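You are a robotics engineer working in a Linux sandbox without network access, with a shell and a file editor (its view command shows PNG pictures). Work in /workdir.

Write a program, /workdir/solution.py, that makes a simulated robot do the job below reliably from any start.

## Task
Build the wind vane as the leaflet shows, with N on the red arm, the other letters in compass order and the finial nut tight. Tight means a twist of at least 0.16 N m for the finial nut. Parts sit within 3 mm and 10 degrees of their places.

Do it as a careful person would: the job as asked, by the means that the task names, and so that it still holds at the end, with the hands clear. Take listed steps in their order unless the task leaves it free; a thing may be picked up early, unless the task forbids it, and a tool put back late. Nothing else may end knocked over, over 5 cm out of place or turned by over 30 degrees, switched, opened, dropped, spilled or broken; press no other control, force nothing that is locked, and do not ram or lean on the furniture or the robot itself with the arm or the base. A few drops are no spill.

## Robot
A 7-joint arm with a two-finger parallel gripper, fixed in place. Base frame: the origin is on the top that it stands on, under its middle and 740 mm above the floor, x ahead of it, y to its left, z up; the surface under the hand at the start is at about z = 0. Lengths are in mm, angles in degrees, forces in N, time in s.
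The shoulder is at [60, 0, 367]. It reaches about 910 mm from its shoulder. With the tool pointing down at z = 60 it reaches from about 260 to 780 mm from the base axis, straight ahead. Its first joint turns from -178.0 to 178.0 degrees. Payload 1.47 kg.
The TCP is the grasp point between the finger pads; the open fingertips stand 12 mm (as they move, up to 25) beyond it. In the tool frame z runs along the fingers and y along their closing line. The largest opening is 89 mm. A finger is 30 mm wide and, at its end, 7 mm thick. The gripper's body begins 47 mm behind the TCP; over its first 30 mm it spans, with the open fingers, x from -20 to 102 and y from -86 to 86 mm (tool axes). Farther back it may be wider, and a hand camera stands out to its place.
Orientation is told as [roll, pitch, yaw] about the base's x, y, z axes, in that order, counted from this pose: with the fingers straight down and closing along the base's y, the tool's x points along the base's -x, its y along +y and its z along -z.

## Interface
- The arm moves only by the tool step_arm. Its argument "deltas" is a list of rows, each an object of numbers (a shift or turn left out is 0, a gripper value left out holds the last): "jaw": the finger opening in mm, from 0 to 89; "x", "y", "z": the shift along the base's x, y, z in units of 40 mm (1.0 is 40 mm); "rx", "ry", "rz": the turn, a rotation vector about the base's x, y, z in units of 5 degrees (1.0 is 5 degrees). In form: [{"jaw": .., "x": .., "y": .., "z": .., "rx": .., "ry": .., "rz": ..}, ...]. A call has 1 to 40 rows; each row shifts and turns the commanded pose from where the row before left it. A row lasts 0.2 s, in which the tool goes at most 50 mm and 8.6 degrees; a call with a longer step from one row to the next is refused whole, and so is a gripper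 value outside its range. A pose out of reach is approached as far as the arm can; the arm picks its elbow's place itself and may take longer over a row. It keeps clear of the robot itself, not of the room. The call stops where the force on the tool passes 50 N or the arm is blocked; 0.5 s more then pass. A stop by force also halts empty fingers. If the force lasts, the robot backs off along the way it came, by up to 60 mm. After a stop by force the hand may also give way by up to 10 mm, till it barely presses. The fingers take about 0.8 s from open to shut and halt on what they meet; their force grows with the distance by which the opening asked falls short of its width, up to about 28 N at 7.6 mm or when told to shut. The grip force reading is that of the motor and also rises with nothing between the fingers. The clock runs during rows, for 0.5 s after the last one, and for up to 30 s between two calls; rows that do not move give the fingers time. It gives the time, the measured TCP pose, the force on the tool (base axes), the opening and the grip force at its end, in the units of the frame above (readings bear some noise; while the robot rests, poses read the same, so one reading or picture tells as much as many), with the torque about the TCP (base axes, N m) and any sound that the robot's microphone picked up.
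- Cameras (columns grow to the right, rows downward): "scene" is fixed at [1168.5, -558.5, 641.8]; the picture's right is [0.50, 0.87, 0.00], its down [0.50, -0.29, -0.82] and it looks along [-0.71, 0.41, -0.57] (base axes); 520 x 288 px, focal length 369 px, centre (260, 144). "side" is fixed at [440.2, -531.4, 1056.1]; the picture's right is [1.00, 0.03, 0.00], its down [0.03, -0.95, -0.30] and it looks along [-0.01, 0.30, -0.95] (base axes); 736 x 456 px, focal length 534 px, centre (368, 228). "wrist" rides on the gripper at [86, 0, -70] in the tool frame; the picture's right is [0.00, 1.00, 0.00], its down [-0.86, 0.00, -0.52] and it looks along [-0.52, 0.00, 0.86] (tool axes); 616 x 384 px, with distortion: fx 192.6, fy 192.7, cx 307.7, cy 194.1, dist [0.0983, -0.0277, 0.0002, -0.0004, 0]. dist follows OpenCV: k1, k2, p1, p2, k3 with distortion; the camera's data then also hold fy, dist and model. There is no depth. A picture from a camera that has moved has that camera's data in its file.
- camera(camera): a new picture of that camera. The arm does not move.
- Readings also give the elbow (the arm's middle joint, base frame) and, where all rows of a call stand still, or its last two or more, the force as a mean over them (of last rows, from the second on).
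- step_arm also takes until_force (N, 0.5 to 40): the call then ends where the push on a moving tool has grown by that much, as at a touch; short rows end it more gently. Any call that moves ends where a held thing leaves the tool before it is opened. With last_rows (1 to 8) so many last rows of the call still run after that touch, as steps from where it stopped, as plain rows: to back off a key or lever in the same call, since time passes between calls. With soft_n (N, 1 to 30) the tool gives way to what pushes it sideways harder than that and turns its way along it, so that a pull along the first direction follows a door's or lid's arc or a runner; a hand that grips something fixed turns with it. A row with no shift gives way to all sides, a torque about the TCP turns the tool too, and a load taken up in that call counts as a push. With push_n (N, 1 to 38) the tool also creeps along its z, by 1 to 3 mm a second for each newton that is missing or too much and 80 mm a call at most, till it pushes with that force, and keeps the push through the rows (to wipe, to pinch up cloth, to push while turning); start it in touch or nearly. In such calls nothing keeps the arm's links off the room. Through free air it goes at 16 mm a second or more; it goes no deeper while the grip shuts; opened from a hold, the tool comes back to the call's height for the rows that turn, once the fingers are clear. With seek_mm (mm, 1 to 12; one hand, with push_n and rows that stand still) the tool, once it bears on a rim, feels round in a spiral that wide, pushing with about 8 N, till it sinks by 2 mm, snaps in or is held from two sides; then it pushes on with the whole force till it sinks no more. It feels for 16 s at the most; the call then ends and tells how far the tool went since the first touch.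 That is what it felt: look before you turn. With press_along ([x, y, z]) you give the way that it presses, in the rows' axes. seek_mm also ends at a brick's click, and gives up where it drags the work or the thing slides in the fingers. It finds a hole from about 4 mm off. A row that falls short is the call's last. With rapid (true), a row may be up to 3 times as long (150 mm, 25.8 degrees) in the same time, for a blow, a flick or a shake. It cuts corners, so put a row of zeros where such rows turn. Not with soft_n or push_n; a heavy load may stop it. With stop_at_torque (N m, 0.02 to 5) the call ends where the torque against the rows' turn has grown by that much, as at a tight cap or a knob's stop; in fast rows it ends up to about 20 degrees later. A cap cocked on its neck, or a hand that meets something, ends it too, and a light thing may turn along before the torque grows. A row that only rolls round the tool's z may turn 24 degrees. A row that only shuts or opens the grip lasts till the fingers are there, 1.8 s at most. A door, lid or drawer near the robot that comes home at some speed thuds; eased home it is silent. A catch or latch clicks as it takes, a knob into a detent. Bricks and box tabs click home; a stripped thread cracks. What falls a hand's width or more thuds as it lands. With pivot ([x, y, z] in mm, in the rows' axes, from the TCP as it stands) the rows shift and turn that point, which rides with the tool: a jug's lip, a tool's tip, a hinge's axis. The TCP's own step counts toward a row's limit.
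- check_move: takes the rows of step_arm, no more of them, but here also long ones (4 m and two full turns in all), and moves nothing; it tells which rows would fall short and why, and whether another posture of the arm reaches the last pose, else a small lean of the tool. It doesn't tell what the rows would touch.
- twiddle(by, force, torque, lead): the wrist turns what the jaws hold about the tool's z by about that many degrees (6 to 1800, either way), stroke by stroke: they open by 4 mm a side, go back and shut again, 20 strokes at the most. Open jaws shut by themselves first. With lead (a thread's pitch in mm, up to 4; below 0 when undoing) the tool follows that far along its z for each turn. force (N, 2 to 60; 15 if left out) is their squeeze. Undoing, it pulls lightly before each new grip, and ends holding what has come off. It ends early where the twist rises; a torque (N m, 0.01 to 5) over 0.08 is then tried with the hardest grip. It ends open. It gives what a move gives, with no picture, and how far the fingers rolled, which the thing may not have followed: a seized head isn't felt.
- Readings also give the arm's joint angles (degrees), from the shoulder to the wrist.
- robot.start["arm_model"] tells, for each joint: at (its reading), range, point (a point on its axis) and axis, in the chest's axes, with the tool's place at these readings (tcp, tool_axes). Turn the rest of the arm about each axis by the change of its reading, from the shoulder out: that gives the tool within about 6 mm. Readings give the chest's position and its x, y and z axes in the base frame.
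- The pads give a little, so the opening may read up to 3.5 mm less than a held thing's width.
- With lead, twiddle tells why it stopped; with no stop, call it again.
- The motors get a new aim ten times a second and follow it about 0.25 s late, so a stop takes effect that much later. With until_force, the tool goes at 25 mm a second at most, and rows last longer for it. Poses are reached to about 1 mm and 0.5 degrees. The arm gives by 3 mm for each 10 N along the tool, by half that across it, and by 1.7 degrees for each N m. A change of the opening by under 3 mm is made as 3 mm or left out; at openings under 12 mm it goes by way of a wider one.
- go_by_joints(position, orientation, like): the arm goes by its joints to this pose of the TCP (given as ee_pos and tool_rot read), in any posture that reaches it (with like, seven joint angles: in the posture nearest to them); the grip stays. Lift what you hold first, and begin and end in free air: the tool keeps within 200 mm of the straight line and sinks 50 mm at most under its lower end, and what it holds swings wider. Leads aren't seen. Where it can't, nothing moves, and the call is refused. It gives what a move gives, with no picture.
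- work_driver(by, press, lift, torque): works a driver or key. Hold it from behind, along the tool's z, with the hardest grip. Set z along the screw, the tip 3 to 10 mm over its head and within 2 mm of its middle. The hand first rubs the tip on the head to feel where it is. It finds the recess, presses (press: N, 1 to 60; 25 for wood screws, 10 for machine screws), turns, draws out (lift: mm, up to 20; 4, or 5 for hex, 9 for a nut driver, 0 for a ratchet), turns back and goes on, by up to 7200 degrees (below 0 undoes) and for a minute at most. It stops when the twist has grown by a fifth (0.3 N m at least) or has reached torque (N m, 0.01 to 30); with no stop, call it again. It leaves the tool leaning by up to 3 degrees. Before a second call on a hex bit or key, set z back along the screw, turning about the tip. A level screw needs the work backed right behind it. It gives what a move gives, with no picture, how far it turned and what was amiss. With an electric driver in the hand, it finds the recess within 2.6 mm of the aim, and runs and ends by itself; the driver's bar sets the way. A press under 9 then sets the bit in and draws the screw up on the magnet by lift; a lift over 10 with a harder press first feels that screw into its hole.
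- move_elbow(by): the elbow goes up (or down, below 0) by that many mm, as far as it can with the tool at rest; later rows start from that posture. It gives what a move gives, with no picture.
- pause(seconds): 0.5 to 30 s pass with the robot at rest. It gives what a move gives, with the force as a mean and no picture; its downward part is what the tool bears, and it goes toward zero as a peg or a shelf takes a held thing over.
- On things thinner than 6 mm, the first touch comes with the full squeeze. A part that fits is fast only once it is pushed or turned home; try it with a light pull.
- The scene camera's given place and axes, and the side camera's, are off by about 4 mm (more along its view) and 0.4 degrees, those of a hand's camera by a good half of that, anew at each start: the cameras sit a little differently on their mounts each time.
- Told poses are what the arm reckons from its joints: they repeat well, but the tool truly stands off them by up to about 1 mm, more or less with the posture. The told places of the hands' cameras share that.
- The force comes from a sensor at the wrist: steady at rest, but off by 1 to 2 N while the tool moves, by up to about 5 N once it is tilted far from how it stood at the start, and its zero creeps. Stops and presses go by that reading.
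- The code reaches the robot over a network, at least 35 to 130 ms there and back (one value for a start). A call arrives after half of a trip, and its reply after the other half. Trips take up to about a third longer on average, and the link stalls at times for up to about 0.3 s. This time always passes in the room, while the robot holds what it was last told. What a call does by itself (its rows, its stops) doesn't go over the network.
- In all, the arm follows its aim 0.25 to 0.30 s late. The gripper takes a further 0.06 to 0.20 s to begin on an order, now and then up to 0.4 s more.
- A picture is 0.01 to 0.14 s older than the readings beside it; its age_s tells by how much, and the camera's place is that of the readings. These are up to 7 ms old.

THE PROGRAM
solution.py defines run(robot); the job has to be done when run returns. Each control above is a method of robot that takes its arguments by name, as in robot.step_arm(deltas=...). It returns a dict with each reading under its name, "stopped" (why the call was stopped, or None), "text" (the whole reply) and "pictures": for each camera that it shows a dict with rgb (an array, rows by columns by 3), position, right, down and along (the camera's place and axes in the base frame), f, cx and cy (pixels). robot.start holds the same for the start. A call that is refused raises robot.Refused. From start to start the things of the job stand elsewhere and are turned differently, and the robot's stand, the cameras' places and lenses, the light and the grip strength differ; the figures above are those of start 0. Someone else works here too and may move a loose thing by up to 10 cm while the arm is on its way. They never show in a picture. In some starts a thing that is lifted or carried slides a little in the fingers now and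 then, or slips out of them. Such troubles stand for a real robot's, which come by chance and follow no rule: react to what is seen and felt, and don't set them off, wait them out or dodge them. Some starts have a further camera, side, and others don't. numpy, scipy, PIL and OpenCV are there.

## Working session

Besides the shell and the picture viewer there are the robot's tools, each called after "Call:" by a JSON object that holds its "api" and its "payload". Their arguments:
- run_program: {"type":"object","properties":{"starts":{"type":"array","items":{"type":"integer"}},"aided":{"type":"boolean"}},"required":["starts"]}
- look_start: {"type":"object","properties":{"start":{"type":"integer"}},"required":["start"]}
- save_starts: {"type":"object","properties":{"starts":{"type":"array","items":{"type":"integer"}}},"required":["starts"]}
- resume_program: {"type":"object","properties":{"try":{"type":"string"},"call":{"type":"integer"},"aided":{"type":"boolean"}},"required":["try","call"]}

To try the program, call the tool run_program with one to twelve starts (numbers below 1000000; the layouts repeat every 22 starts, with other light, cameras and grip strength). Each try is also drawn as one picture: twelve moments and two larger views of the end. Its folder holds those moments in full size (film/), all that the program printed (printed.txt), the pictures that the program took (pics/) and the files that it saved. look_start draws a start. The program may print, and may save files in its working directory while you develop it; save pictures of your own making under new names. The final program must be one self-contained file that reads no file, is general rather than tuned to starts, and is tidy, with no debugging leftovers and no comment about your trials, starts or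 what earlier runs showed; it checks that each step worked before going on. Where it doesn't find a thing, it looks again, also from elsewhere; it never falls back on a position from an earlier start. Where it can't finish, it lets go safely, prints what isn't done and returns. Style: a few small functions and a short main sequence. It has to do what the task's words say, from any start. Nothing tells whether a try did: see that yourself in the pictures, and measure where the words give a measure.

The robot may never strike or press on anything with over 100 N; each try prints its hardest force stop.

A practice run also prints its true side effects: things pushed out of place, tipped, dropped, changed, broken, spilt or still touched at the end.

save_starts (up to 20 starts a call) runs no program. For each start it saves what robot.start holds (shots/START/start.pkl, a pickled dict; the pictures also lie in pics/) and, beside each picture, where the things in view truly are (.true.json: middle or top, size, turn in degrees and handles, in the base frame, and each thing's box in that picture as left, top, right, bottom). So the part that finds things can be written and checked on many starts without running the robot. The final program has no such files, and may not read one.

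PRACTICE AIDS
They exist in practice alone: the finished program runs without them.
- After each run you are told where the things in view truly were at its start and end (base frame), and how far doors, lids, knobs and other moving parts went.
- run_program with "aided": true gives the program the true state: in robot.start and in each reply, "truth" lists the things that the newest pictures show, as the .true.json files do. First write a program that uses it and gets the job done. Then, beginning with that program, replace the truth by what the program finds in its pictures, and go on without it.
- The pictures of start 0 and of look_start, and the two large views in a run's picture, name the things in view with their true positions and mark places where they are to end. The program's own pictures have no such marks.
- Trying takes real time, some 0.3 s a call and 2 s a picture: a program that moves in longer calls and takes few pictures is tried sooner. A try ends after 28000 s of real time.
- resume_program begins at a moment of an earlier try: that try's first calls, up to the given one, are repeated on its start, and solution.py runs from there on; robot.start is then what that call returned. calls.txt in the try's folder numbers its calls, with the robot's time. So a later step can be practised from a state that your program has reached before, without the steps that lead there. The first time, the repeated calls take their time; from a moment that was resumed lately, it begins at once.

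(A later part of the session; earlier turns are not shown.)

```bash
cd /workdir && cat src/00_head.py src/10_shapes.py src/20_reach.py
```

```text
"""Builds the wind vane of the leaflet.

Every thing on the bench has a model made of convex pieces, which is fitted to the hand
camera's pictures. Grasps and paths are planned against these models. Each part is looked at,
picked, looked at in the hand, felt onto its seat and looked at again. Lengths are in mm,
angles in degrees; a pose is a 4 x 4 matrix in the base frame.
"""
from collections import Counter, namedtuple
from contextlib import suppress
from functools import cache, cached_property
from itertools import islice, product

import cv2
import numpy as np
from scipy.sparse.csgraph import dijkstra
from scipy.spatial import ConvexHull, cKDTree
from scipy.spatial.transform import Rotation

X, Y, Z = np.eye(3)
inverse, norm = np.linalg.inv, np.linalg.norm
RANDOM = np.random.default_rng(1)


class Trouble(Exception):
    """A step did not work out."""


# ---------------------------------------------------------------- poses

def unit(v):
    return v / (norm(v, axis=-1, keepdims=True) + 1e-12)


def spin(axis, degrees):
    """Rotation matrices about the x, y or z axis (0, 1, 2)."""
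    angle = np.radians(degrees)
    i, j = (axis + 1) % 3, (axis + 2) % 3
    R = np.zeros(np.shape(angle) + (3, 3))
    R[..., axis, axis] = 1
    R[..., i, i] = R[..., j, j] = np.cos(angle)
    R[..., j, i], R[..., i, j] = np.sin(angle), -np.sin(angle)
    return R


def pose(at=(0, 0, 0), R=np.eye(3)):
    T = np.zeros(np.broadcast_shapes(np.shape(at)[:-1], R.shape[:-2]) + (4, 4))
    T[..., :3, :3], T[..., :3, 3], T[..., 3, 3] = R, at, 1
    return T


def yawed(degrees):
    return pose(R=spin(2, degrees))


def shifted(T, by):
    return pose(by) @ T


def backed(tool, by):
    return tool @ pose(-by * Z)


def apply(T, points):
    return points @ T[..., :3, :3].swapaxes(-1, -2) + T[..., None, :3, 3]


def turn_matrix(vector):
    return Rotation.from_rotvec(vector, degrees=True).as_matrix()


def turn_between(A, B):
    """The rotation vector, in base axes, that turns pose A into pose B."""
    return Rotation.from_matrix(B[..., :3, :3] @ A[..., :3, :3].swapaxes(-1, -2)).as_rotvec(degrees=True)


def gap(A, B):
    """Distance and angle between two poses."""
    return norm(A[..., :3, 3] - B[..., :3, 3], axis=-1), norm(turn_between(A, B), axis=-1)


def heading(v):
    return np.degrees(np.arctan2(v[1], v[0]))


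def between(A, B, step, turn):
    """Evenly spaced poses from A (left out) to B."""
    count = int(np.ceil(max(*np.divide(gap(A, B), (step, turn)), 1)))
    shift, vector = B[:3, 3] - A[:3, 3], turn_between(A, B)
    return [pose(A[:3, 3] + t * shift, turn_matrix(t * vector) @ A[:3, :3])
            for t in np.arange(1, count + 1) / count]


# ---------------------------------------------------------------- models of the things

def box(x, y, z):
    return np.array(list(product(x, y, z)), float)


def lathe(*rings, sides=32):
    """A round solid about z from (radius, height) rings."""
    angles = np.arange(sides) * 2 * np.pi / sides
    return np.array([(r * np.cos(a), r * np.sin(a), z) for r, z in rings for a in angles])


def plate(outline, thickness):
    """A flat piece with its outline in x and z."""
    return np.array([(x, y * thickness / 2, z) for x, z in outline for y in (-1, 1)])


def strokes(*lines):
    """The pen strokes of a letter, with its foot."""
    nib = lathe((3, 0), sides=10)[:, :2]
    return [box((-15, 15), (-9, 9), (0, 16))] + [
        plate(np.vstack([nib + a, nib + b]), 5) for line in lines for a, b in zip(line, line[1:])]


def skin(piece, spacing):
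    """Points all over the surface of a convex piece."""
    points = []
    for corners in piece[ConvexHull(piece, qhull_options='QJ').simplices]:
        sides = norm(np.roll(corners, 1, 0) - np.roll(corners, 2, 0), axis=1)
        a, b, c = corners[np.argsort(sides)]
        u, v = np.meshgrid(*[np.linspace(0, 1, int(1.5 * s / spacing) + 2) for s in (sides.max(), sides.min())])
        points.append(a + u.reshape(-1, 1) * (b - a + v.reshape(-1, 1) * (c - b)))
    return thinned(np.vstack(points), spacing)


def thinned(points, spacing):
    return points[np.unique(np.round(points / spacing) @ [1, 1e3, 1e6], return_index=True)[1]]


PEG_RADIUS, TAB_RADIUS, ARM_TOP, MAST_FOOT, MAST_TOP = 18, 105, 14, 50, 146
PEG_ANGLES = (30, 150, 270)
TABS = {'N': (0, 1), 'E': (1, 0), 'W': (-1, 0), 'S': (0, -1)}
S_LINE = [(9.8 * np.cos(a), 7.8 + 7.9 * np.sin(a)) for a in np.radians(np.linspace(25, 245, 7))]
S_LINE = np.vstack([S_LINE, np.negative(S_LINE)[::-1]]) + (0, 34.5)
PEG = np.vstack([box((-3, 3), (-3, 3), (8, 17.5)), box((-2.1, 2.1), (-2.1, 2.1), [19.5])])
CUP = lathe((17.9, -1.5), *[(17.9 * np.cos(a), 17.9 * np.sin(a)) for a in np.radians([0, 15, 30, 45, 60, 75, 88])], sides=24)
CUP_MIDDLE = np.array([51.7, -5.8, 18.9])
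SHEET = np.vstack([box((-210, 210), (-97, -96), [1]), box((-210, 210), (54, 55), [265])])
PIECES = {
    'N': strokes([(-11, 18), (-11, 51), (11, 18), (11, 51)]),
    'E': strokes([(10, 51), (-9, 51), (-9, 18), (10, 18)], [(-9, 34.5), (6, 34.5)]),
    'S': strokes(S_LINE),
    'W': strokes([(-15.6, 51), (-8, 18), (0, 44.3), (8, 18), (15.6, 51)]),
    'bearing': [lathe((12.9, 0.3), (12.9, 9.7)),
                *[lathe((r, -0.3 * i), (r, 10 + 0.3 * i)) for i, r in enumerate((9.8, 6.7, 4.3))]],
    'hub': [lathe((27.1, 0), (27.1, 8)), lathe((7.5, 8), (7.5, 22)), lathe((4.3, -0.3), (4.3, 22.3)),
            *[(PEG + PEG_RADIUS * X) @ spin(2, a).T for a in PEG_ANGLES]],
    'scoop': [box((-7.8, 7.8), (-7.6, 7.6), (0, 14)), box((-3.3, 3.3), (-3.3, 3.3), (-0.3, 14.3)),
              box((7, 38), (-2.7, 1.8), (5.1, 12.7)), CUP @ spin(0, -90).T + CUP_MIDDLE],
    'cover': [lathe((27.2, 0), (27.2, 4.5), (11, 8)), lathe((9.6, 8), (9.6, 30)), lathe((4.5, 29), (4.5, 30.3))],
    'vane': [lathe((9.7, 0), (9.7, 22)), box((-42, 67), (-1.9, 1.9), (9.3, 14.3)),
             lathe((10.2, 67), (0.5, 103), sides=16) @ spin(1, 90).T + 11 * Z,
             plate([(-34, 12.6), (-46, 4.4), (-63, 1.4), (-87, 5.8), (-105, 12.3), (-105, 19.7),
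                    (-90.5, 27), (-60.5, 32), (-44.5, 25)], 2.6),
             plate([(-90.5, 27), (-85.3, 36), (-66, 41), (-60.5, 32)], 2.6),
             plate([(-105, 12.3), (-121, 3.8), (-116, 18.5), (-105, 19.7)], 2.6),
             plate([(-105, 12.3), (-116, 18.5), (-121.5, 34), (-105, 19.7)], 2.6)],
    'nut': [lathe((14.1, 4), (14.1, 14)), lathe((8.5, 0), (8.5, 4)), lathe((11.3, 14), (0.5, 28.6))],
    'cross': [box((-123, 123), (-15.5, 15.5), (0, 13.5)), box((-15.5, 15.5), (-123, 123), (0, 13.5)),
              lathe((43.4, 0), (43.4, 16)), lathe((15.2, 16), (11, MAST_FOOT)),
              lathe((4, MAST_FOOT), (4, MAST_TOP), sides=12),
              *[box((-6.4, 6.4), (-2.4, 2.4), (13, 25.4)) + np.multiply((*way, 0), TAB_RADIUS)
                for way in TABS.values()]],
    'board': [box((-55, 55), (-90, 90), (0, 12)),
              *[piece + y * Y for y in (-60, 0, 60)
                for piece in (box((-38, -32), (-3, 3), (12, 20)), box((-14, -6), (-12, 12), (12, 17)))]],
    'rest': [box((-100, 100), (-20, 20), (0, 12)), lathe((3.5, 12), (3.5, 24), sides=8) + 10 * X],
    'leaflet': [SHEET],
    'easel': [SHEET, box((-210, 210), (-97, 100), (0, 3)),
              np.vstack([box((-170, 170), (-95, 100), [0]), box((-170, 170), (55, 62), [265])])],
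    'stand': [box((-148, 143), (-138, 223), (62, 108)), lathe((115, 0), (115, 70)),
              lathe((75, 100), (75, 420)) + (60, 0, 0), lathe((50, 100), (50, 900)) + (-110, 175, 0)],
    'walls': [box((-680, 680), (480, 485), (0, 170)), box((-700, -695), (-500, 500), (0, 900))],
}


def kind(name):
    return name.split()[0]


def without(things, *names):
    return {name: T for name, T in things.items() if name not in names}


@cache
def surface(name):
    size = np.ptp(np.vstack(PIECES[kind(name)]), axis=0)
    return np.vstack([skin(piece, np.clip(np.median(size) / 45, 2, 12)) for piece in PIECES[kind(name)]])


# ---------------------------------------------------------------- the robot's shape and reach

SHOULDER = np.array([60, 0, 367.])
UPPER, FORE, HAND = np.array([(52.5, 0, 293), (-77.5, 0, 342.5), (-76, 0, 246.8)])
JOINT_MIN = np.array([-168, -100, -168, 36, -168, -75, -168])
JOINT_MAX = np.array([168, 100, 168, 174, 168, 135, 168])
LEAST_WRIST, MOST_SWIVEL = -5, 60
DOWN = np.diag([-1., 1, -1])
REFUSED_POSTURES = []


def frames(q):
    """The poses of the seven joints in the postures q; the last is the tool's."""
    R, at, found = np.eye(3), SHOULDER, []
    for i, link in enumerate((0 * Z, 0 * Z, 0 * Z, UPPER, FORE, 0 * Z, HAND)):
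        at = at + R @ link
        R = R @ spin(2 - i % 2, q[..., i] + 180 * (i == 6))
        found.append(pose(at, R))
    return np.stack(found, -3)


def warp(q, offsets):
    """What turns a pose that is reckoned from the joint readings q into the true one."""
    return frames(q + offsets)[6] @ inverse(frames(np.array(q))[6])


def postures(tool):
    """Postures that reach a pose, for many angles of the last joint."""
    q7 = np.arange(JOINT_MIN[6], JOINT_MAX[6], 3.)
    R6 = tool[:3, :3] @ spin(2, 180 - q7)
    span = tool[:3, 3] - R6 @ HAND - SHOULDER
    bend = ((span ** 2).sum(1) - UPPER @ UPPER - FORE @ FORE) / (2 * norm(UPPER) * norm(FORE))
    q4 = np.degrees(np.arccos(np.clip(bend, -1, 1)) + np.arccos(unit(UPPER) @ unit(FORE)))
    sin, _, cos = unit(spin(1, -q4) @ UPPER + FORE).T[..., None]
    u, y6 = unit(span), R6[:, :, 1]
    rise = (u * y6).sum(1, keepdims=True)
    across = unit(y6 - u * rise)
    share = -cos / sin * rise / np.sqrt(np.maximum(1 - rise ** 2, 1e-9))
    found = []
    for side, flip in product((1, -1), (1, -1)):
        aside = side * np.sqrt(np.clip(1 - share ** 2, 0, 1)) * np.cross(u, across)
        z4 = cos * u + sin * (share * across + aside)
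        x4 = (u - cos * z4) / sin
        R4 = np.stack([x4, np.cross(z4, x4), z4], -1)
        R3, W = R4 @ spin(1, -q4), R4.swapaxes(1, 2) @ R6
        q1, q3 = np.arctan2(flip * R3[:, 1, 2], flip * R3[:, 0, 2]), np.arctan2(flip * R3[:, 2, 1], -flip * R3[:, 2, 0])
        q5, q6 = np.arctan2(-W[:, 0, 1], W[:, 1, 1]), np.arctan2(-W[:, 2, 0], W[:, 2, 2])
        q2 = flip * np.arccos(np.clip(R3[:, 2, 2], -1, 1))
        q = np.column_stack([*np.degrees([q1, q2, q3]), q4, *np.degrees([q5, q6]), q7])
        found.append(q[(abs(bend) < 1) & (abs(share[:, 0]) < 1)])
    found = np.vstack(found)
    return found[slack(found) > 0]


def slack(q):
    """How far a posture is within those that the robot takes as asked: elbow up and not folded, wrist not flipped."""
    elbow, wrist = np.moveaxis(frames(q)[..., 3:5, :3, 3] - SHOULDER, -2, 0)
    swivel = np.degrees(np.arccos((unit(np.cross(wrist, elbow)) * unit(np.cross(wrist, Z))).sum(-1)))
    folded = np.interp(abs(q[..., 4] + 40), (65, 90), (166, 159))
    return np.min([play(q), q[..., 5] - LEAST_WRIST, MOST_SWIVEL - swivel, folded - q[..., 3],
                   *[abs(q - refused)[..., 3:6].max(-1) - 8 for refused in REFUSED_POSTURES]], 0)


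def play(q):
    """How far the joints are from their limits."""
    return np.minimum(q - JOINT_MIN, JOINT_MAX - q).min(-1)


def in_reach(tools):
    x, y, z = np.einsum('...i,...ij->j...', SHOULDER - tools[..., :3, 3], tools[..., :3, :3])
    return np.hypot(np.hypot(x, y) + HAND[0], z + HAND[2]) < 640


def track(q, goal):
    """The postures that q turn into when the tool goes to a goal nearby with the least motion."""
    for _ in range(3):
        F = frames(q)
        axes = np.stack([F[:, i, :3, 2 - i % 2] for i in range(7)], 1)
        J = np.dstack([np.cross(axes, F[:, 6:, :3, 3] - F[:, :, :3, 3]), 300 * axes])
        miss = np.hstack([goal[..., :3, 3] - F[:, 6, :3, 3], 300 * np.radians(turn_between(F[:, 6], goal))])
        q = q + np.degrees(J @ np.linalg.solve(J.swapaxes(1, 2) @ J + 25 * np.eye(6), miss[..., None]))[..., 0]
    return q


def tip(opening):
    """How far the fingertips stand beyond the TCP."""
    return np.sqrt(55 ** 2 - (opening / 2 - 9) ** 2) - 29.6


def balls(x, y, z, radius):
    return np.array([(*at, radius) for at in product(x, y, z)], float)


CAMERA = balls([90], [0], [-83], 30)
BODY = np.vstack([
    balls((-16, 16), range(-32, 33, 8), [-49], 6), balls((-4, 4), (-32, -16, 0, 16, 32), [-65], 20),
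    balls([0], (-16, 16), (-105, -130, -155, -180), 42),
    balls([-44], [0], (-100, -115), 22), CAMERA, balls([60], [0], [-108], 22)])
LINKS = {2: np.vstack([balls([0], [0], [190], 68), balls([52], (-35, 35), [293], 70)]),
         3: np.vstack([balls([-77], [0], (40, 90, 140), 58), balls([-30], [-65], (0, 40, 80), 58)]),
         4: np.vstack([balls([0], [0], (-165, -125, -40, 0), 54), balls([0], [-55], (-110, -70, -30, 5), 52)]),
         6: balls([0], [0], (-215, -250, -280), 52)}


@cache
def hand_balls(opening):
    """The hand as balls in the tool's frame: rows of x, y, z and radius."""
    side, end, both = opening / 2, tip(opening), np.array([-1, 1])
    return np.vstack([
        BODY, balls(np.linspace(-12.5, 12.5, 6), both * (side + 3.5), end - 3.5 - 5 * np.arange(8), 3.5),
        balls((-3, 3), both * (side + 6.5), end - 17.5 - 7 * np.arange(5), 6.5),
        balls([0], both * (side + 20), [end - 56], 15), balls([0], both * (0.7 * side + 41), (end - 68, end - 85), 15)])


def load_balls(name, held):
    points = thinned(apply(held, surface(name)), 7)
    return np.column_stack([points, np.full(len(points), 2)])


def lowest(poses, shape):
    return (poses[..., 2, :3] @ shape[:, :3].T - shape[:, 3]).min(-1) + poses[..., 2, 3]


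class Space:
    """The free room among some things, above a floor."""

    def __init__(self, things, floor=0):
        self.tree = cKDTree(np.vstack([apply(T, surface(name)) for name, T in things.items()]))
        self.floor = floor

    def room(self, poses, shape):
        """The gap round a shape of balls, for each of its poses; it is told up to 20 mm."""
        gaps = np.full(poses.shape[:-2], 20.)
        for group in filter(len, (shape[shape[:, 3] < 10], shape[shape[:, 3] >= 10])):
            centres = apply(poses, group[:, :3])
            near = self.tree.query(centres, distance_upper_bound=group[:, 3].max() + 20)[0]
            gaps = np.minimum(gaps, (np.minimum(near, centres[..., 2] - self.floor) - group[:, 3]).min(-1))
        return gaps

    def arm_room(self, q):
        F = frames(q)
        upper_arm = apply(F[..., 2, :, :], LINKS[2][:, :3])[..., None, :]
        body = apply(F[..., 6, :, :], BODY[::3, :3])[..., None, :, :]
        return np.min([norm(upper_arm - body, axis=-1).min((-1, -2)) - 140,
                       *[self.room(F[..., i, :, :], shape) for i, shape in LINKS.items()]], 0)

    def ways(self, *path):
        """The postures from which the arm can follow a path, and how awkward each one is."""
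        first = q = postures(path[0])
        ease = slack(q)
        for A, B in zip(path, path[1:] + path[-1:]):
            for goal in between(A, B, 30, 10) if len(q) else ():
                q = track(q, goal)
                ease = np.where(gap(frames(q)[:, 6], goal)[0] < 0.5, np.minimum(ease, play(q)), 0)
            good = (ease > 0) & (self.arm_room(q) > 10)
            first, q, ease = first[good], q[good], ease[good]
        good = self.arm_room(first) > 10
        first, ease = first[good], ease[good]
        return first, 6 * np.maximum(20 - ease, 0) + 1.5 * np.maximum(abs(first[:, 1]) - 70, 0)


def joint_steps(a, b, degrees):
    """Evenly spaced postures from a (left out) to b."""
    count = int((abs(b - a) * (1, 1, 1, 1, 0.7, 0.7, 0.5)).max() / degrees) + 1
    return np.linspace(a, b, count + 1)[1:]


def route(space, shape, start, goals, awkward, floor):
    """Postures that lead from start to one of the goals by free, straight moves of the joints."""
    if not len(goals):
        raise Trouble('out of reach')
    weights, ends = np.array([1.2, 1.5, 1, 1, 0.7, 0.7, 0.4]), frames(np.array([start, goals[0]]))[:, 6]

    def room(q):
        """Away from both ends the hand also keeps above the floor, under which things may have been moved."""
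        tools = frames(q)[:, 6]
        funnel = lowest(ends, shape) - 25 + 0.6 * norm(tools[:, None, :2, 3] - ends[:, :2, 3], axis=-1)
        return np.min([space.arm_room(q), space.room(tools, shape), lowest(tools, shape) - funnel.min(1).clip(max=floor)], 0)

    def free(a, b, widening):
        """A move may begin or end in a narrow place, but has to keep clear in between."""
        steps = joint_steps(nodes[a], nodes[b], 1.2)
        gone = widening * np.arange(len(steps))
        needed = np.minimum(margin[a] + gone, margin[b] + gone[::-1]).clip(max=12)
        return all((room(steps[::stride]) > needed[::stride]).all() for stride in (-6, 1))

    near = np.argsort(norm((goals - start) * weights, axis=1) + awkward)[:36:3]
    layers = [np.vstack([start, goals[near]])]
    for _ in range(5):
        layers.append(track(layers[-1], shifted(frames(layers[-1])[:, 6], 45 * Z)))
    mixed = layers[3][0] + RANDOM.random((200, 1)) * (RANDOM.choice(layers[3][1:], 200) - layers[3][0])
    vias = np.vstack([*layers[1:], track(layers[0], backed(frames(layers[0])[:, 6], 45)), RANDOM.normal(mixed, 20),
                      RANDOM.normal(start, 10, (60, 7)), RANDOM.normal(RANDOM.choice(layers[0][1:], 60), 10)])
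    nodes = np.vstack([layers[0], vias[(play(vias) > -3) & (room(vias) > 16)]])
    margin, risk = room(nodes) - 2, 15 * np.maximum(-slack(nodes), 0)
    for widening in (0.6, 0):
        lengths, checked = norm((nodes[:, None] - nodes) * weights, axis=2) + 20 + risk, set()
        for _ in range(300):
            far, before = dijkstra(lengths, indices=0, return_predecessors=True)
            path = [1 + np.argmin(far[1:1 + len(near)] + awkward[near])]
            if np.isinf(far[path[0]]):
                break
            while path[0]:
                path.insert(0, before[path[0]])
            moves = set(zip(path, path[1:])) - checked
            if not moves:
                return nodes[path]
            checked |= moves
            for a, b in moves:
                lengths[a, b] *= 1 + max(-slack(joint_steps(nodes[a], nodes[b], 10)).min(), 0) / 10
                if not free(a, b, widening):
                    lengths[a, b] = 0
                    lengths[a] *= 1.1
                    lengths[:, b] *= 1.1
    raise Trouble('no free way for the arm')
```

```bash
cd /workdir && cat src/30_grips.py src/35_seats.py src/40_arm.py src/45_viewpoints.py
```

```text
# ---------------------------------------------------------------- ways to hold and to move a part

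# tool: its pose in the frame of the held part; aim: the same before the jaws have squared the part up.
Hold = namedtuple('Hold', 'tool aim width opening cost')
# place: where the part is let go; end: the pose that it then settles into.
Plan = namedtuple('Plan', 'hold place end')


def round_sites(height, width, depths, cost=0):
    return [(height * Z, spin(2, a) @ Y, width, depths, cost) for a in range(0, 180, 15)]


def letter_sites(width):
    return [(34 * Z, Y, 5, (14, 9, 4), 0), (10 * Z, Y, 18, (6, 4), 10), (10 * Z, X, 30, (6, 4), 15),
            *[((0, y, 14), X, 30, (3, 1.5), 35) for y in (-5.3, 5.3)],
            *[(46 * Z, X, width, (8,), 40)] * (width > 0)]


# Where a part can be pinched: middle, closing line, width, how deep the pads go (best first), cost.
SITES = {
    'N': letter_sites(28), 'E': letter_sites(25), 'W': letter_sites(0), 'S': letter_sites(25),
    'bearing': round_sites(5.2, 26, (3.5,)),
    'hub': round_sites(5.2, 54, (3.5,)),
    'scoop': [(7 * Z, Y, 15, (5, 3.5), 0), (7 * Z, Z, 14, (5, 3.5), 0), ((21, 0, 9), Z, 7.6, (4,), 20),
              *[((51.7, y, 18.9), spin(1, a) @ X, 35.6, depths, cost + abs(a)) for a in (-60, -30, 0, 12, 24, 60, 90)
                for y, depths, cost in ((-5.5, (7, 5.5, 4), 5), (-2.5, (3,), 65))]],
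    'cover': round_sites(19, 19, (8, 5)) + round_sites(2, 54, (7, 3.5), 30),
    'vane': [(12 * Z, Y, 20, (8, 4), 0), (17.5 * Z, Y, 20, (4,), 25), (11 * Z, Z, 22, (6, 4), 20), (20 * Z, X, 20, (3.5,), 50)],
    'nut': round_sites(9, 28, (6, 4)) + round_sites(11, 28, (3,), 30),
}
FIRM, HOVER = 62, 45


@cache
def holds(part):
    """All holds of a kind of part in which only the pads touch it, as arrays."""
    own, found = Space({part: pose()}, -np.inf), []
    for middle, across, width, depths, cost in SITES[part]:
        ahead = unit(np.cross(across, np.cross(across, Z + 1e-6 * X)))
        for sign, side, depth in product((1, -1), (0, -6, 6, -10, 10, -12.5, 12.5), depths):
            axes = np.column_stack([np.cross(sign * across, ahead), sign * across, ahead])
            tools = pose(middle, axes @ spin(1, np.arange(0, 360, 10))) @ pose((side, 0, depth - tip(width)))
            tools = tools[own.room(tools, hand_balls(width + 3)) > 1]
            found += [(T, T, width, width + 12, cost + abs(side) + 2 * (depths[0] - depth)) for T in tools]
    return Hold(*map(np.array, zip(*found)))


def some(options, rows):
    return Hold(*[column[rows] for column in options])


def with_skewed(part, lying):
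    """The holds of a part, and those that come at a thin place askew, so that the jaws turn it."""
    options = [holds(part)]
    thin = some(options[0], options[0].width < 10)
    pinch = (thin.tool @ pose(18 * Z))[:, :3, 3]
    for turn in (-36, -18, 18, 36):
        aims = pose(pinch, turn_matrix(turn * lying[2, :3])) @ shifted(thin.tool, -pinch)
        skewed = thin._replace(aim=aims, opening=thin.opening + 24, cost=thin.cost + 40 + abs(turn))
        options.append(some(skewed, Space({part: pose()}, -np.inf).room(aims, hand_balls(40)) > 2))
    return Hold(*map(np.concatenate, zip(*options)))


def lean(tools):
    return np.degrees(np.arccos(np.clip(-tools[..., 2, 2], -1, 1)))


def pose_cost(tools, width):
    """Low for a tool that stands steeply, with level pads and its camera above; endless out of reach or in the bench."""
    x, y, z, height = np.moveaxis(tools[..., 2, :], -1, 0)
    tips = height + (tip(width) - 3.5) * z - 12.5 * abs(x) - (width / 2 + 3.5) * abs(y) - 3.5
    cost = lean(tools) ** 2 / 120 + 25 * abs(y) + 30 * np.maximum(-x, 0)
    return np.where(in_reach(tools) & (lean(tools) < 72) & (tips > 1) & (lowest(tools, CAMERA) > 5), cost, np.inf)


def squeeze_cost(space, tools, options):
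    """Low for holds with room for the hand, both open and shut; endless for those without."""
    cost = np.full(len(tools), np.inf)
    for width, opening in set(zip(options.width, options.opening)):
        rows = np.flatnonzero((options.width == width) & (options.opening == opening))
        for shape, least in ((BODY, 5), (hand_balls(width), 1), (hand_balls(opening), 1)):
            room = space.room(tools[rows], shape)
            rows, room = rows[room > least], room[room > least]
        cost[rows] = 5 * np.maximum(5 - room, 0)
    return cost


def passable(space, hold, path):
    """Whether the open hand and the arm can follow a path."""
    swept = np.array([tool for A, B in zip(path, path[1:]) for tool in between(A, B, 10, 10)])
    return space.room(swept, hand_balls(hold.opening)).min() > 1 and len(space.ways(*path)[0]) > 0


def on_top(name, T):
    """A part's pose for planning: raised where it seems to reach into the bench."""
    return shifted(T, max(-0.6 - apply(T, surface(name))[:, 2].min(), 0) * Z)


def pick_path(space, name, hold, lying):
    """The way to a hold and on with the part: straight up, or else back from under something. None without one."""
    tool, load = lying @ hold.aim, load_balls(name, inverse(hold.aim))
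    lifted = shifted(tool, 14 * Z)
    ends = sorted([shifted(tool, HOVER * Z), backed(lifted, HOVER)],
                  key=lambda end: -min(space.room(np.array(between(lifted, end, 8, 8)), load).min(), 0))
    paths = [(backed(tool, HOVER), tool, lifted, end) for end in ends]
    return next((path for path in paths if passable(space, hold, path)), None)


def place_path(tool, drop):
    return shifted(tool, drop * Z), tool, backed(tool, HOVER)


def usable(space, options, lying):
    """The holds that the hand has room for where the part lies."""
    options = some(options, np.isfinite(pose_cost(lying @ options.aim, options.width)))
    tools = lying @ options.aim
    options = options._replace(cost=options.cost + pose_cost(tools, options.width) + squeeze_cost(space, tools, options))
    return some(options, np.isfinite(options.cost))


def plans(things, name, options, drop, places, ends, extra=0):
    """Plans that the arm can manage, one for each end and the best first. A part not among the things is in hand."""
    space, lying = Space(without(things, name)), on_top(name, things[name]) if name in things else None
    options = options if lying is None else usable(space, options, lying)
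    pickable = cache(lambda row: lying is None or pick_path(space, name, some(options, row), lying))
    cost = options.cost[:, None] + extra + np.array([pose_cost(place @ options.tool, options.width) for place in places]).T
    for _ in range(8):
        rows, spots = np.nonzero(np.isfinite(cost))
        cheapest = np.argsort(cost[rows, spots])[:1500]
        rows, spots = rows[cheapest], spots[cheapest]
        tools = places[spots] @ options.tool[rows]
        total, cost[rows, spots] = cost[rows, spots] + squeeze_cost(space, tools, some(options, rows)), np.inf
        while np.isfinite(total).any():
            i = total.argmin()
            hold, spot = some(options, rows[i]), spots[i]
            alike = np.less(np.transpose(gap(hold.aim, options.aim)), (7, 5)).all(1)
            if not pickable(rows[i]):
                cost[alike] = total[alike[rows]] = np.inf
            elif not passable(space, hold, place_path(tools[i], drop)):
                cost[alike, spot] = total[alike[rows] & (spots == spot)] = np.inf
            else:
                yield Plan(hold, places[spot], ends[spot])
                same = (ends == ends[spot]).all((1, 2))
                cost[:, same] = total[same[spots]] = np.inf


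# ---------------------------------------------------------------- where the parts go

STEPS = ['N', 'E', 'W', 'S', 'bearing', 'hub', 'scoop 1', 'scoop 2', 'scoop 3', 'cover', 'vane', 'nut']
HEIGHTS = {'bearing': 50, 'hub': 60, 'cover': 82, 'vane': 112, 'nut': 134}
TURNS = {**dict.fromkeys('NES', [0]), 'W': [0, 180], 'hub': [0, 120, 240], 'vane': [0]}
TILTS = {'bearing': [45], 'hub': [40, 60], 'cover': [40, 60], 'nut': [20]}
SIDES = {'cover': 125, 'nut': 90}
THREAD, FORK, NUT_TORQUE, NUT_LEAD = 12, 13, 0.21, 1.5
# A part may slide down in the fingers by SAG, so it is carried to a LOFT above its place.
CLEAR, SAG, LOFT = 10, 25, 35
BENCH = (-500, 540), (-240, 390)


def carrier(name):
    return 'hub' if kind(name) == 'scoop' else 'cross'


def seats(things, name):
    """The poses in which a part may end, as the leaflet shows it."""
    if kind(name) == 'scoop':
        pegs = things['hub'] @ yawed(PEG_ANGLES) @ pose((PEG_RADIUS, 0, 8))
        others = np.array(list(without(things, name).values()))
        return np.array([peg for peg in pegs if gap(peg, others)[0].min() > 10])
    at = (*np.multiply(TABS[name], TAB_RADIUS), ARM_TOP) if name in TABS else HEIGHTS[name] * Z
    return things['cross'] @ pose(at, spin(2, TURNS.get(name, range(0, 360, 30))))


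def sits(things, name):
    """Whether a part stands on its seat; the hub and what it carries may have turned about the mast."""
    T = inverse(things['cross']) @ things[name]
    if name in TABS:
        return np.less(gap(things[name], seats(things, name)), [[3], [10]]).all(0).any()
    place = (PEG_RADIUS, HEIGHTS['hub'] + 8) if carrier(name) == 'hub' else (0, HEIGHTS[name])
    return norm(np.subtract((norm(T[:2, 3]), T[2, 3]), place)) < 3 and T[2, 2] > np.cos(np.radians(10))


def on_mast(things, name):
    T = inverse(things['cross']) @ things[name]
    return norm(T[:2, 3]) < 4 and T[2, 2] > np.cos(np.radians(15))


def centred(things, name):
    """A part's pose set right on the mast, turned as it is."""
    yaw = heading((inverse(things['cross']) @ things[name])[:3, 0])
    return things['cross'] @ pose(HEIGHTS[name] * Z, spin(2, yaw))


def distance(T, name, U, other):
    return cKDTree(apply(T, surface(name))).query(apply(U, surface(other)))[0].min()


def entry(name):
    """How far above its seat a part first meets its tab, its peg or the mast."""
    return MAST_TOP - HEIGHTS[name] if name in HEIGHTS else 11.5


def direct_plan(things, name):
    """A plan that takes a part from where it lies onto its seat; bearing and nut only need starting."""
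    options, places, drop = holds(kind(name)), seats(things, name), entry(name)
    camera_below = np.maximum(-options.tool[:, 2, 0], 0)
    options = some(options._replace(cost=options.cost + 80 * camera_below), options.cost < FIRM)
    if name in ('bearing', 'nut'):
        places, drop = shifted(places, (drop - 3) * Z), 3
    if name == 'nut':
        options = some(options, (options.tool[:, 2, 2] < -0.999) & (norm(options.tool[:, :2, 3], axis=1) < 0.1))
    return next(plans(things, name, options, drop + LOFT, places, places), None)


def free_spots(things, name, near):
    """A few clear places on the bench within easy reach."""
    spots = patch(things['cross'], (-480, 480), (-170, 190), 20).reshape(-1, 3)
    room = Space(without(things, name)).tree.query(spots)[0] - min(bounds(name)[1], 90)
    cost = abs(norm(spots, axis=1) - 500) + 6 * np.maximum(60 - room, 0) + 0.2 * norm(spots - near, axis=1)
    cost[norm(spots - things['cross'][:3, 3], axis=1) < 170] = np.inf
    chosen = []
    for _ in range(3):
        chosen.append(spots[cost.argmin()])
        cost[norm(spots - chosen[-1], axis=1) < 120] = np.inf
    return chosen


def attitudes(part):
    """Ways to right a part on the bench: the turn and the height in which it is let go, and their cost."""
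    if part == 'scoop':
        turns = [(spin(0, -roll) @ spin(2, pitch), abs(roll - 90) + abs(pitch))
                 for roll, pitch in [*product([90], (0, 40, -40, 65, -65)), *product((45, 135, 0), [0])]]
    else:
        turns = [(np.eye(3), 0)] + [(spin(0, tilt) @ spin(2, a), 20 + tilt)
                                    for tilt in TILTS.get(part, ()) for a in range(0, 360, 30)]
    return [(R, height, cost + 8 * height) for height in (0, 6) for R, cost in turns]


def bench_plans(things, name, options, lying, count):
    """Plans that set a part down within easy reach: so many that right it, that lay it on its side, that leave it as it lies."""
    def laid(R, height):
        return pose(height * Z - (*(R @ bounds(name)[0])[:2], (surface(name) @ R[2]).min()), R)

    spots = np.vstack([pose(spot, spin(2, range(0, 360, 30))) for spot in free_spots(things, name, lying[:3, 3])])
    on_side = [(spin(0, SIDES[name]) @ spin(2, a), 0, 0) for a in range(0, 360, 60) if name in SIDES and lying[2, 2] < -0.65]
    for ways in filter(None, (attitudes(kind(name)), on_side, [(lying[:3, :3], 0, 0)])):
        places = spots[:, None] @ [laid(R, height) for R, height, _ in ways]
        costs = [cost for _, _, cost in ways] + RANDOM.uniform(0, 15, (len(spots), 1))
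        ends = np.repeat(places[:, 0], len(ways), 0)
        yield from islice(plans(things, name, options, LOFT, places.reshape(-1, 4, 4), ends, costs.ravel()), count)


def staging_plan(things, name, onward=direct_plan):
    """A plan that sets a part down so that onward, if given, finds a plan from there."""
    options, count = with_skewed(kind(name), things[name]), 14 if onward is direct_plan else 5
    for plan in bench_plans(things, name, options, things[name], count):
        if not onward or onward({**things, name: plan.end}, name):
            return plan


def parking_plan(things, name, hold, lying):
    """A plan that sets the held part down."""
    return next(bench_plans(things, name, Hold(*map(np.array, zip(hold))), lying, 1), None)


# ---------------------------------------------------------------- driving the arm

def told_pose(reply):
    return pose(reply['ee_pos'], Rotation.from_euler('xyz', reply['tool_rot'], degrees=True).as_matrix() @ DOWN)


class Arm:
    """The arm with its newest readings, which are corrected by the offsets of its joints."""

    def __init__(self, robot):
        self.robot, self.offsets = robot, np.zeros(7)
        self.note(robot.start)

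    def note(self, reply):
        """Takes the readings of a reply and tells why its call was stopped, if it was."""
        self.tool = warp(reply['joint angles'], self.offsets) @ told_pose(reply)
        self.joints = reply['joint angles'] + self.offsets
        self.opening, self.force = reply['gripper_width'], np.array(reply['wrist_force'])
        self.reply = reply
        return reply['stopped']

    def rows(self, goal, step):
        count = min(len(between(self.tool, goal, step, 6)), 40)
        change = np.r_[(goal - self.tool)[:3, 3] / 40, turn_between(self.tool, goal) / 5] / count
        return [dict(zip(('x', 'y', 'z', 'rx', 'ry', 'rz'), change.tolist()))] * count

    def move(self, goal, step=20, **options):
        """Goes straight to a pose."""
        return self.note(self.robot.step_arm(deltas=self.rows(goal, step), **options))

    def nudge(self, *shifts):
        """Shifts the aim a little, step by step, and rests, so that the force reads true."""
        rows = [dict(zip('xyz', np.divide(shift, 40).tolist())) for shift in shifts]
        return self.note(self.robot.step_arm(deltas=rows + [{}, {}]))

    def rest(self):
        """The force that the sensor reads at rest."""
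        self.nudge()
        return self.force

    def circle(self, radius):
        angles = np.linspace(0, 2 * np.pi, 11)
        ring = radius * np.column_stack([np.cos(angles), np.sin(angles), 0 * angles])
        return self.nudge(*np.diff([0 * Z, *ring, 0 * Z], axis=0))

    def jaws(self, opening):
        return self.note(self.robot.step_arm(deltas=[{'jaw': float(min(opening, 89))}]))

    def empty(self):
        return self.opening < 2

    def holds(self, hold):
        return abs(self.opening - hold.width) < min(4, hold.width / 2)

    def hop(self, q):
        """Goes by the joints to a posture nearby, and tells whether the robot took that posture."""
        goal = frames(q - self.offsets)[6]
        angles = Rotation.from_matrix(goal[:3, :3] @ DOWN).as_euler('xyz', degrees=True)
        try:
            reply = self.robot.go_by_joints(position=goal[:3, 3].tolist(), orientation=angles.tolist(),
                                            like=(q - self.offsets).tolist())
        except self.robot.Refused:
            if abs(self.joints - q).max() < 30:
                REFUSED_POSTURES.append(q)
            return False
        if stop := self.note(reply):
            raise Trouble(stop)
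        return (gap(frames(self.joints), frames(q))[1] < [60] * 2 + [18] * 5).all()

    def travel(self, space, shape, *path, floor=50):
        """Goes round everything to the start of a path, in a posture that can follow it."""
        for stride in (45, 35, 25, 20, 15, 10):
            nodes = route(space, shape, self.joints, *space.ways(*path), floor)
            if all(self.hop(q) for a, b in zip(nodes, nodes[1:]) for q in joint_steps(a, b, stride)):
                return
        raise Trouble('the robot refuses every way')


def viewpoints(space, arm, mount, target, way, distance, floor):
    """Tool poses from which the hand camera sees a target from about that way and distance, the best first."""
    count = 3000
    ways = unit(unit(way) + RANDOM.normal(0, 0.9, (count, 3)) * RANDOM.random((count, 1)))
    farther = 1 + 0.9 * RANDOM.random(count) ** 2
    right = unit(np.cross(ways, RANDOM.normal(size=(count, 3))))
    axes = np.stack([right, np.cross(right, ways), -ways], -1) @ spin(0, RANDOM.uniform(-22, -4, count))
    eyes = target + ways * distance * farther[:, None]
    tools = pose(eyes, axes) @ inverse(mount)
    cost = np.degrees(np.arccos(ways @ unit(way))) + 70 * (farther - 1) + lean(tools) ** 2 / 150
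    cost += 0.06 * gap(tools, arm.tool)[1]
    hand = hand_balls(round(arm.opening))
    rows = np.flatnonzero(in_reach(tools) & (ways[:, 2] > 0.3) & (lowest(tools, hand) > floor + 15))
    rows = rows[np.argsort(cost[rows])[:600]]
    rows = rows[space.room(tools[rows], hand) > 15]
    sight = np.linspace(eyes[rows], target + 50 * ways[rows], 16)
    rows = rows[space.tree.query(sight, distance_upper_bound=8)[0].min(0) > 7]
    found = []
    for i in rows:
        q, awkward = space.ways(tools[i])
        if len(q):
            found.append((cost[i] + 0.08 * (norm(q - arm.joints, axis=1) + awkward).min(), i))
        if len(found) == 6:
            break
    return [tools[i] for _, i in sorted(found)]
```

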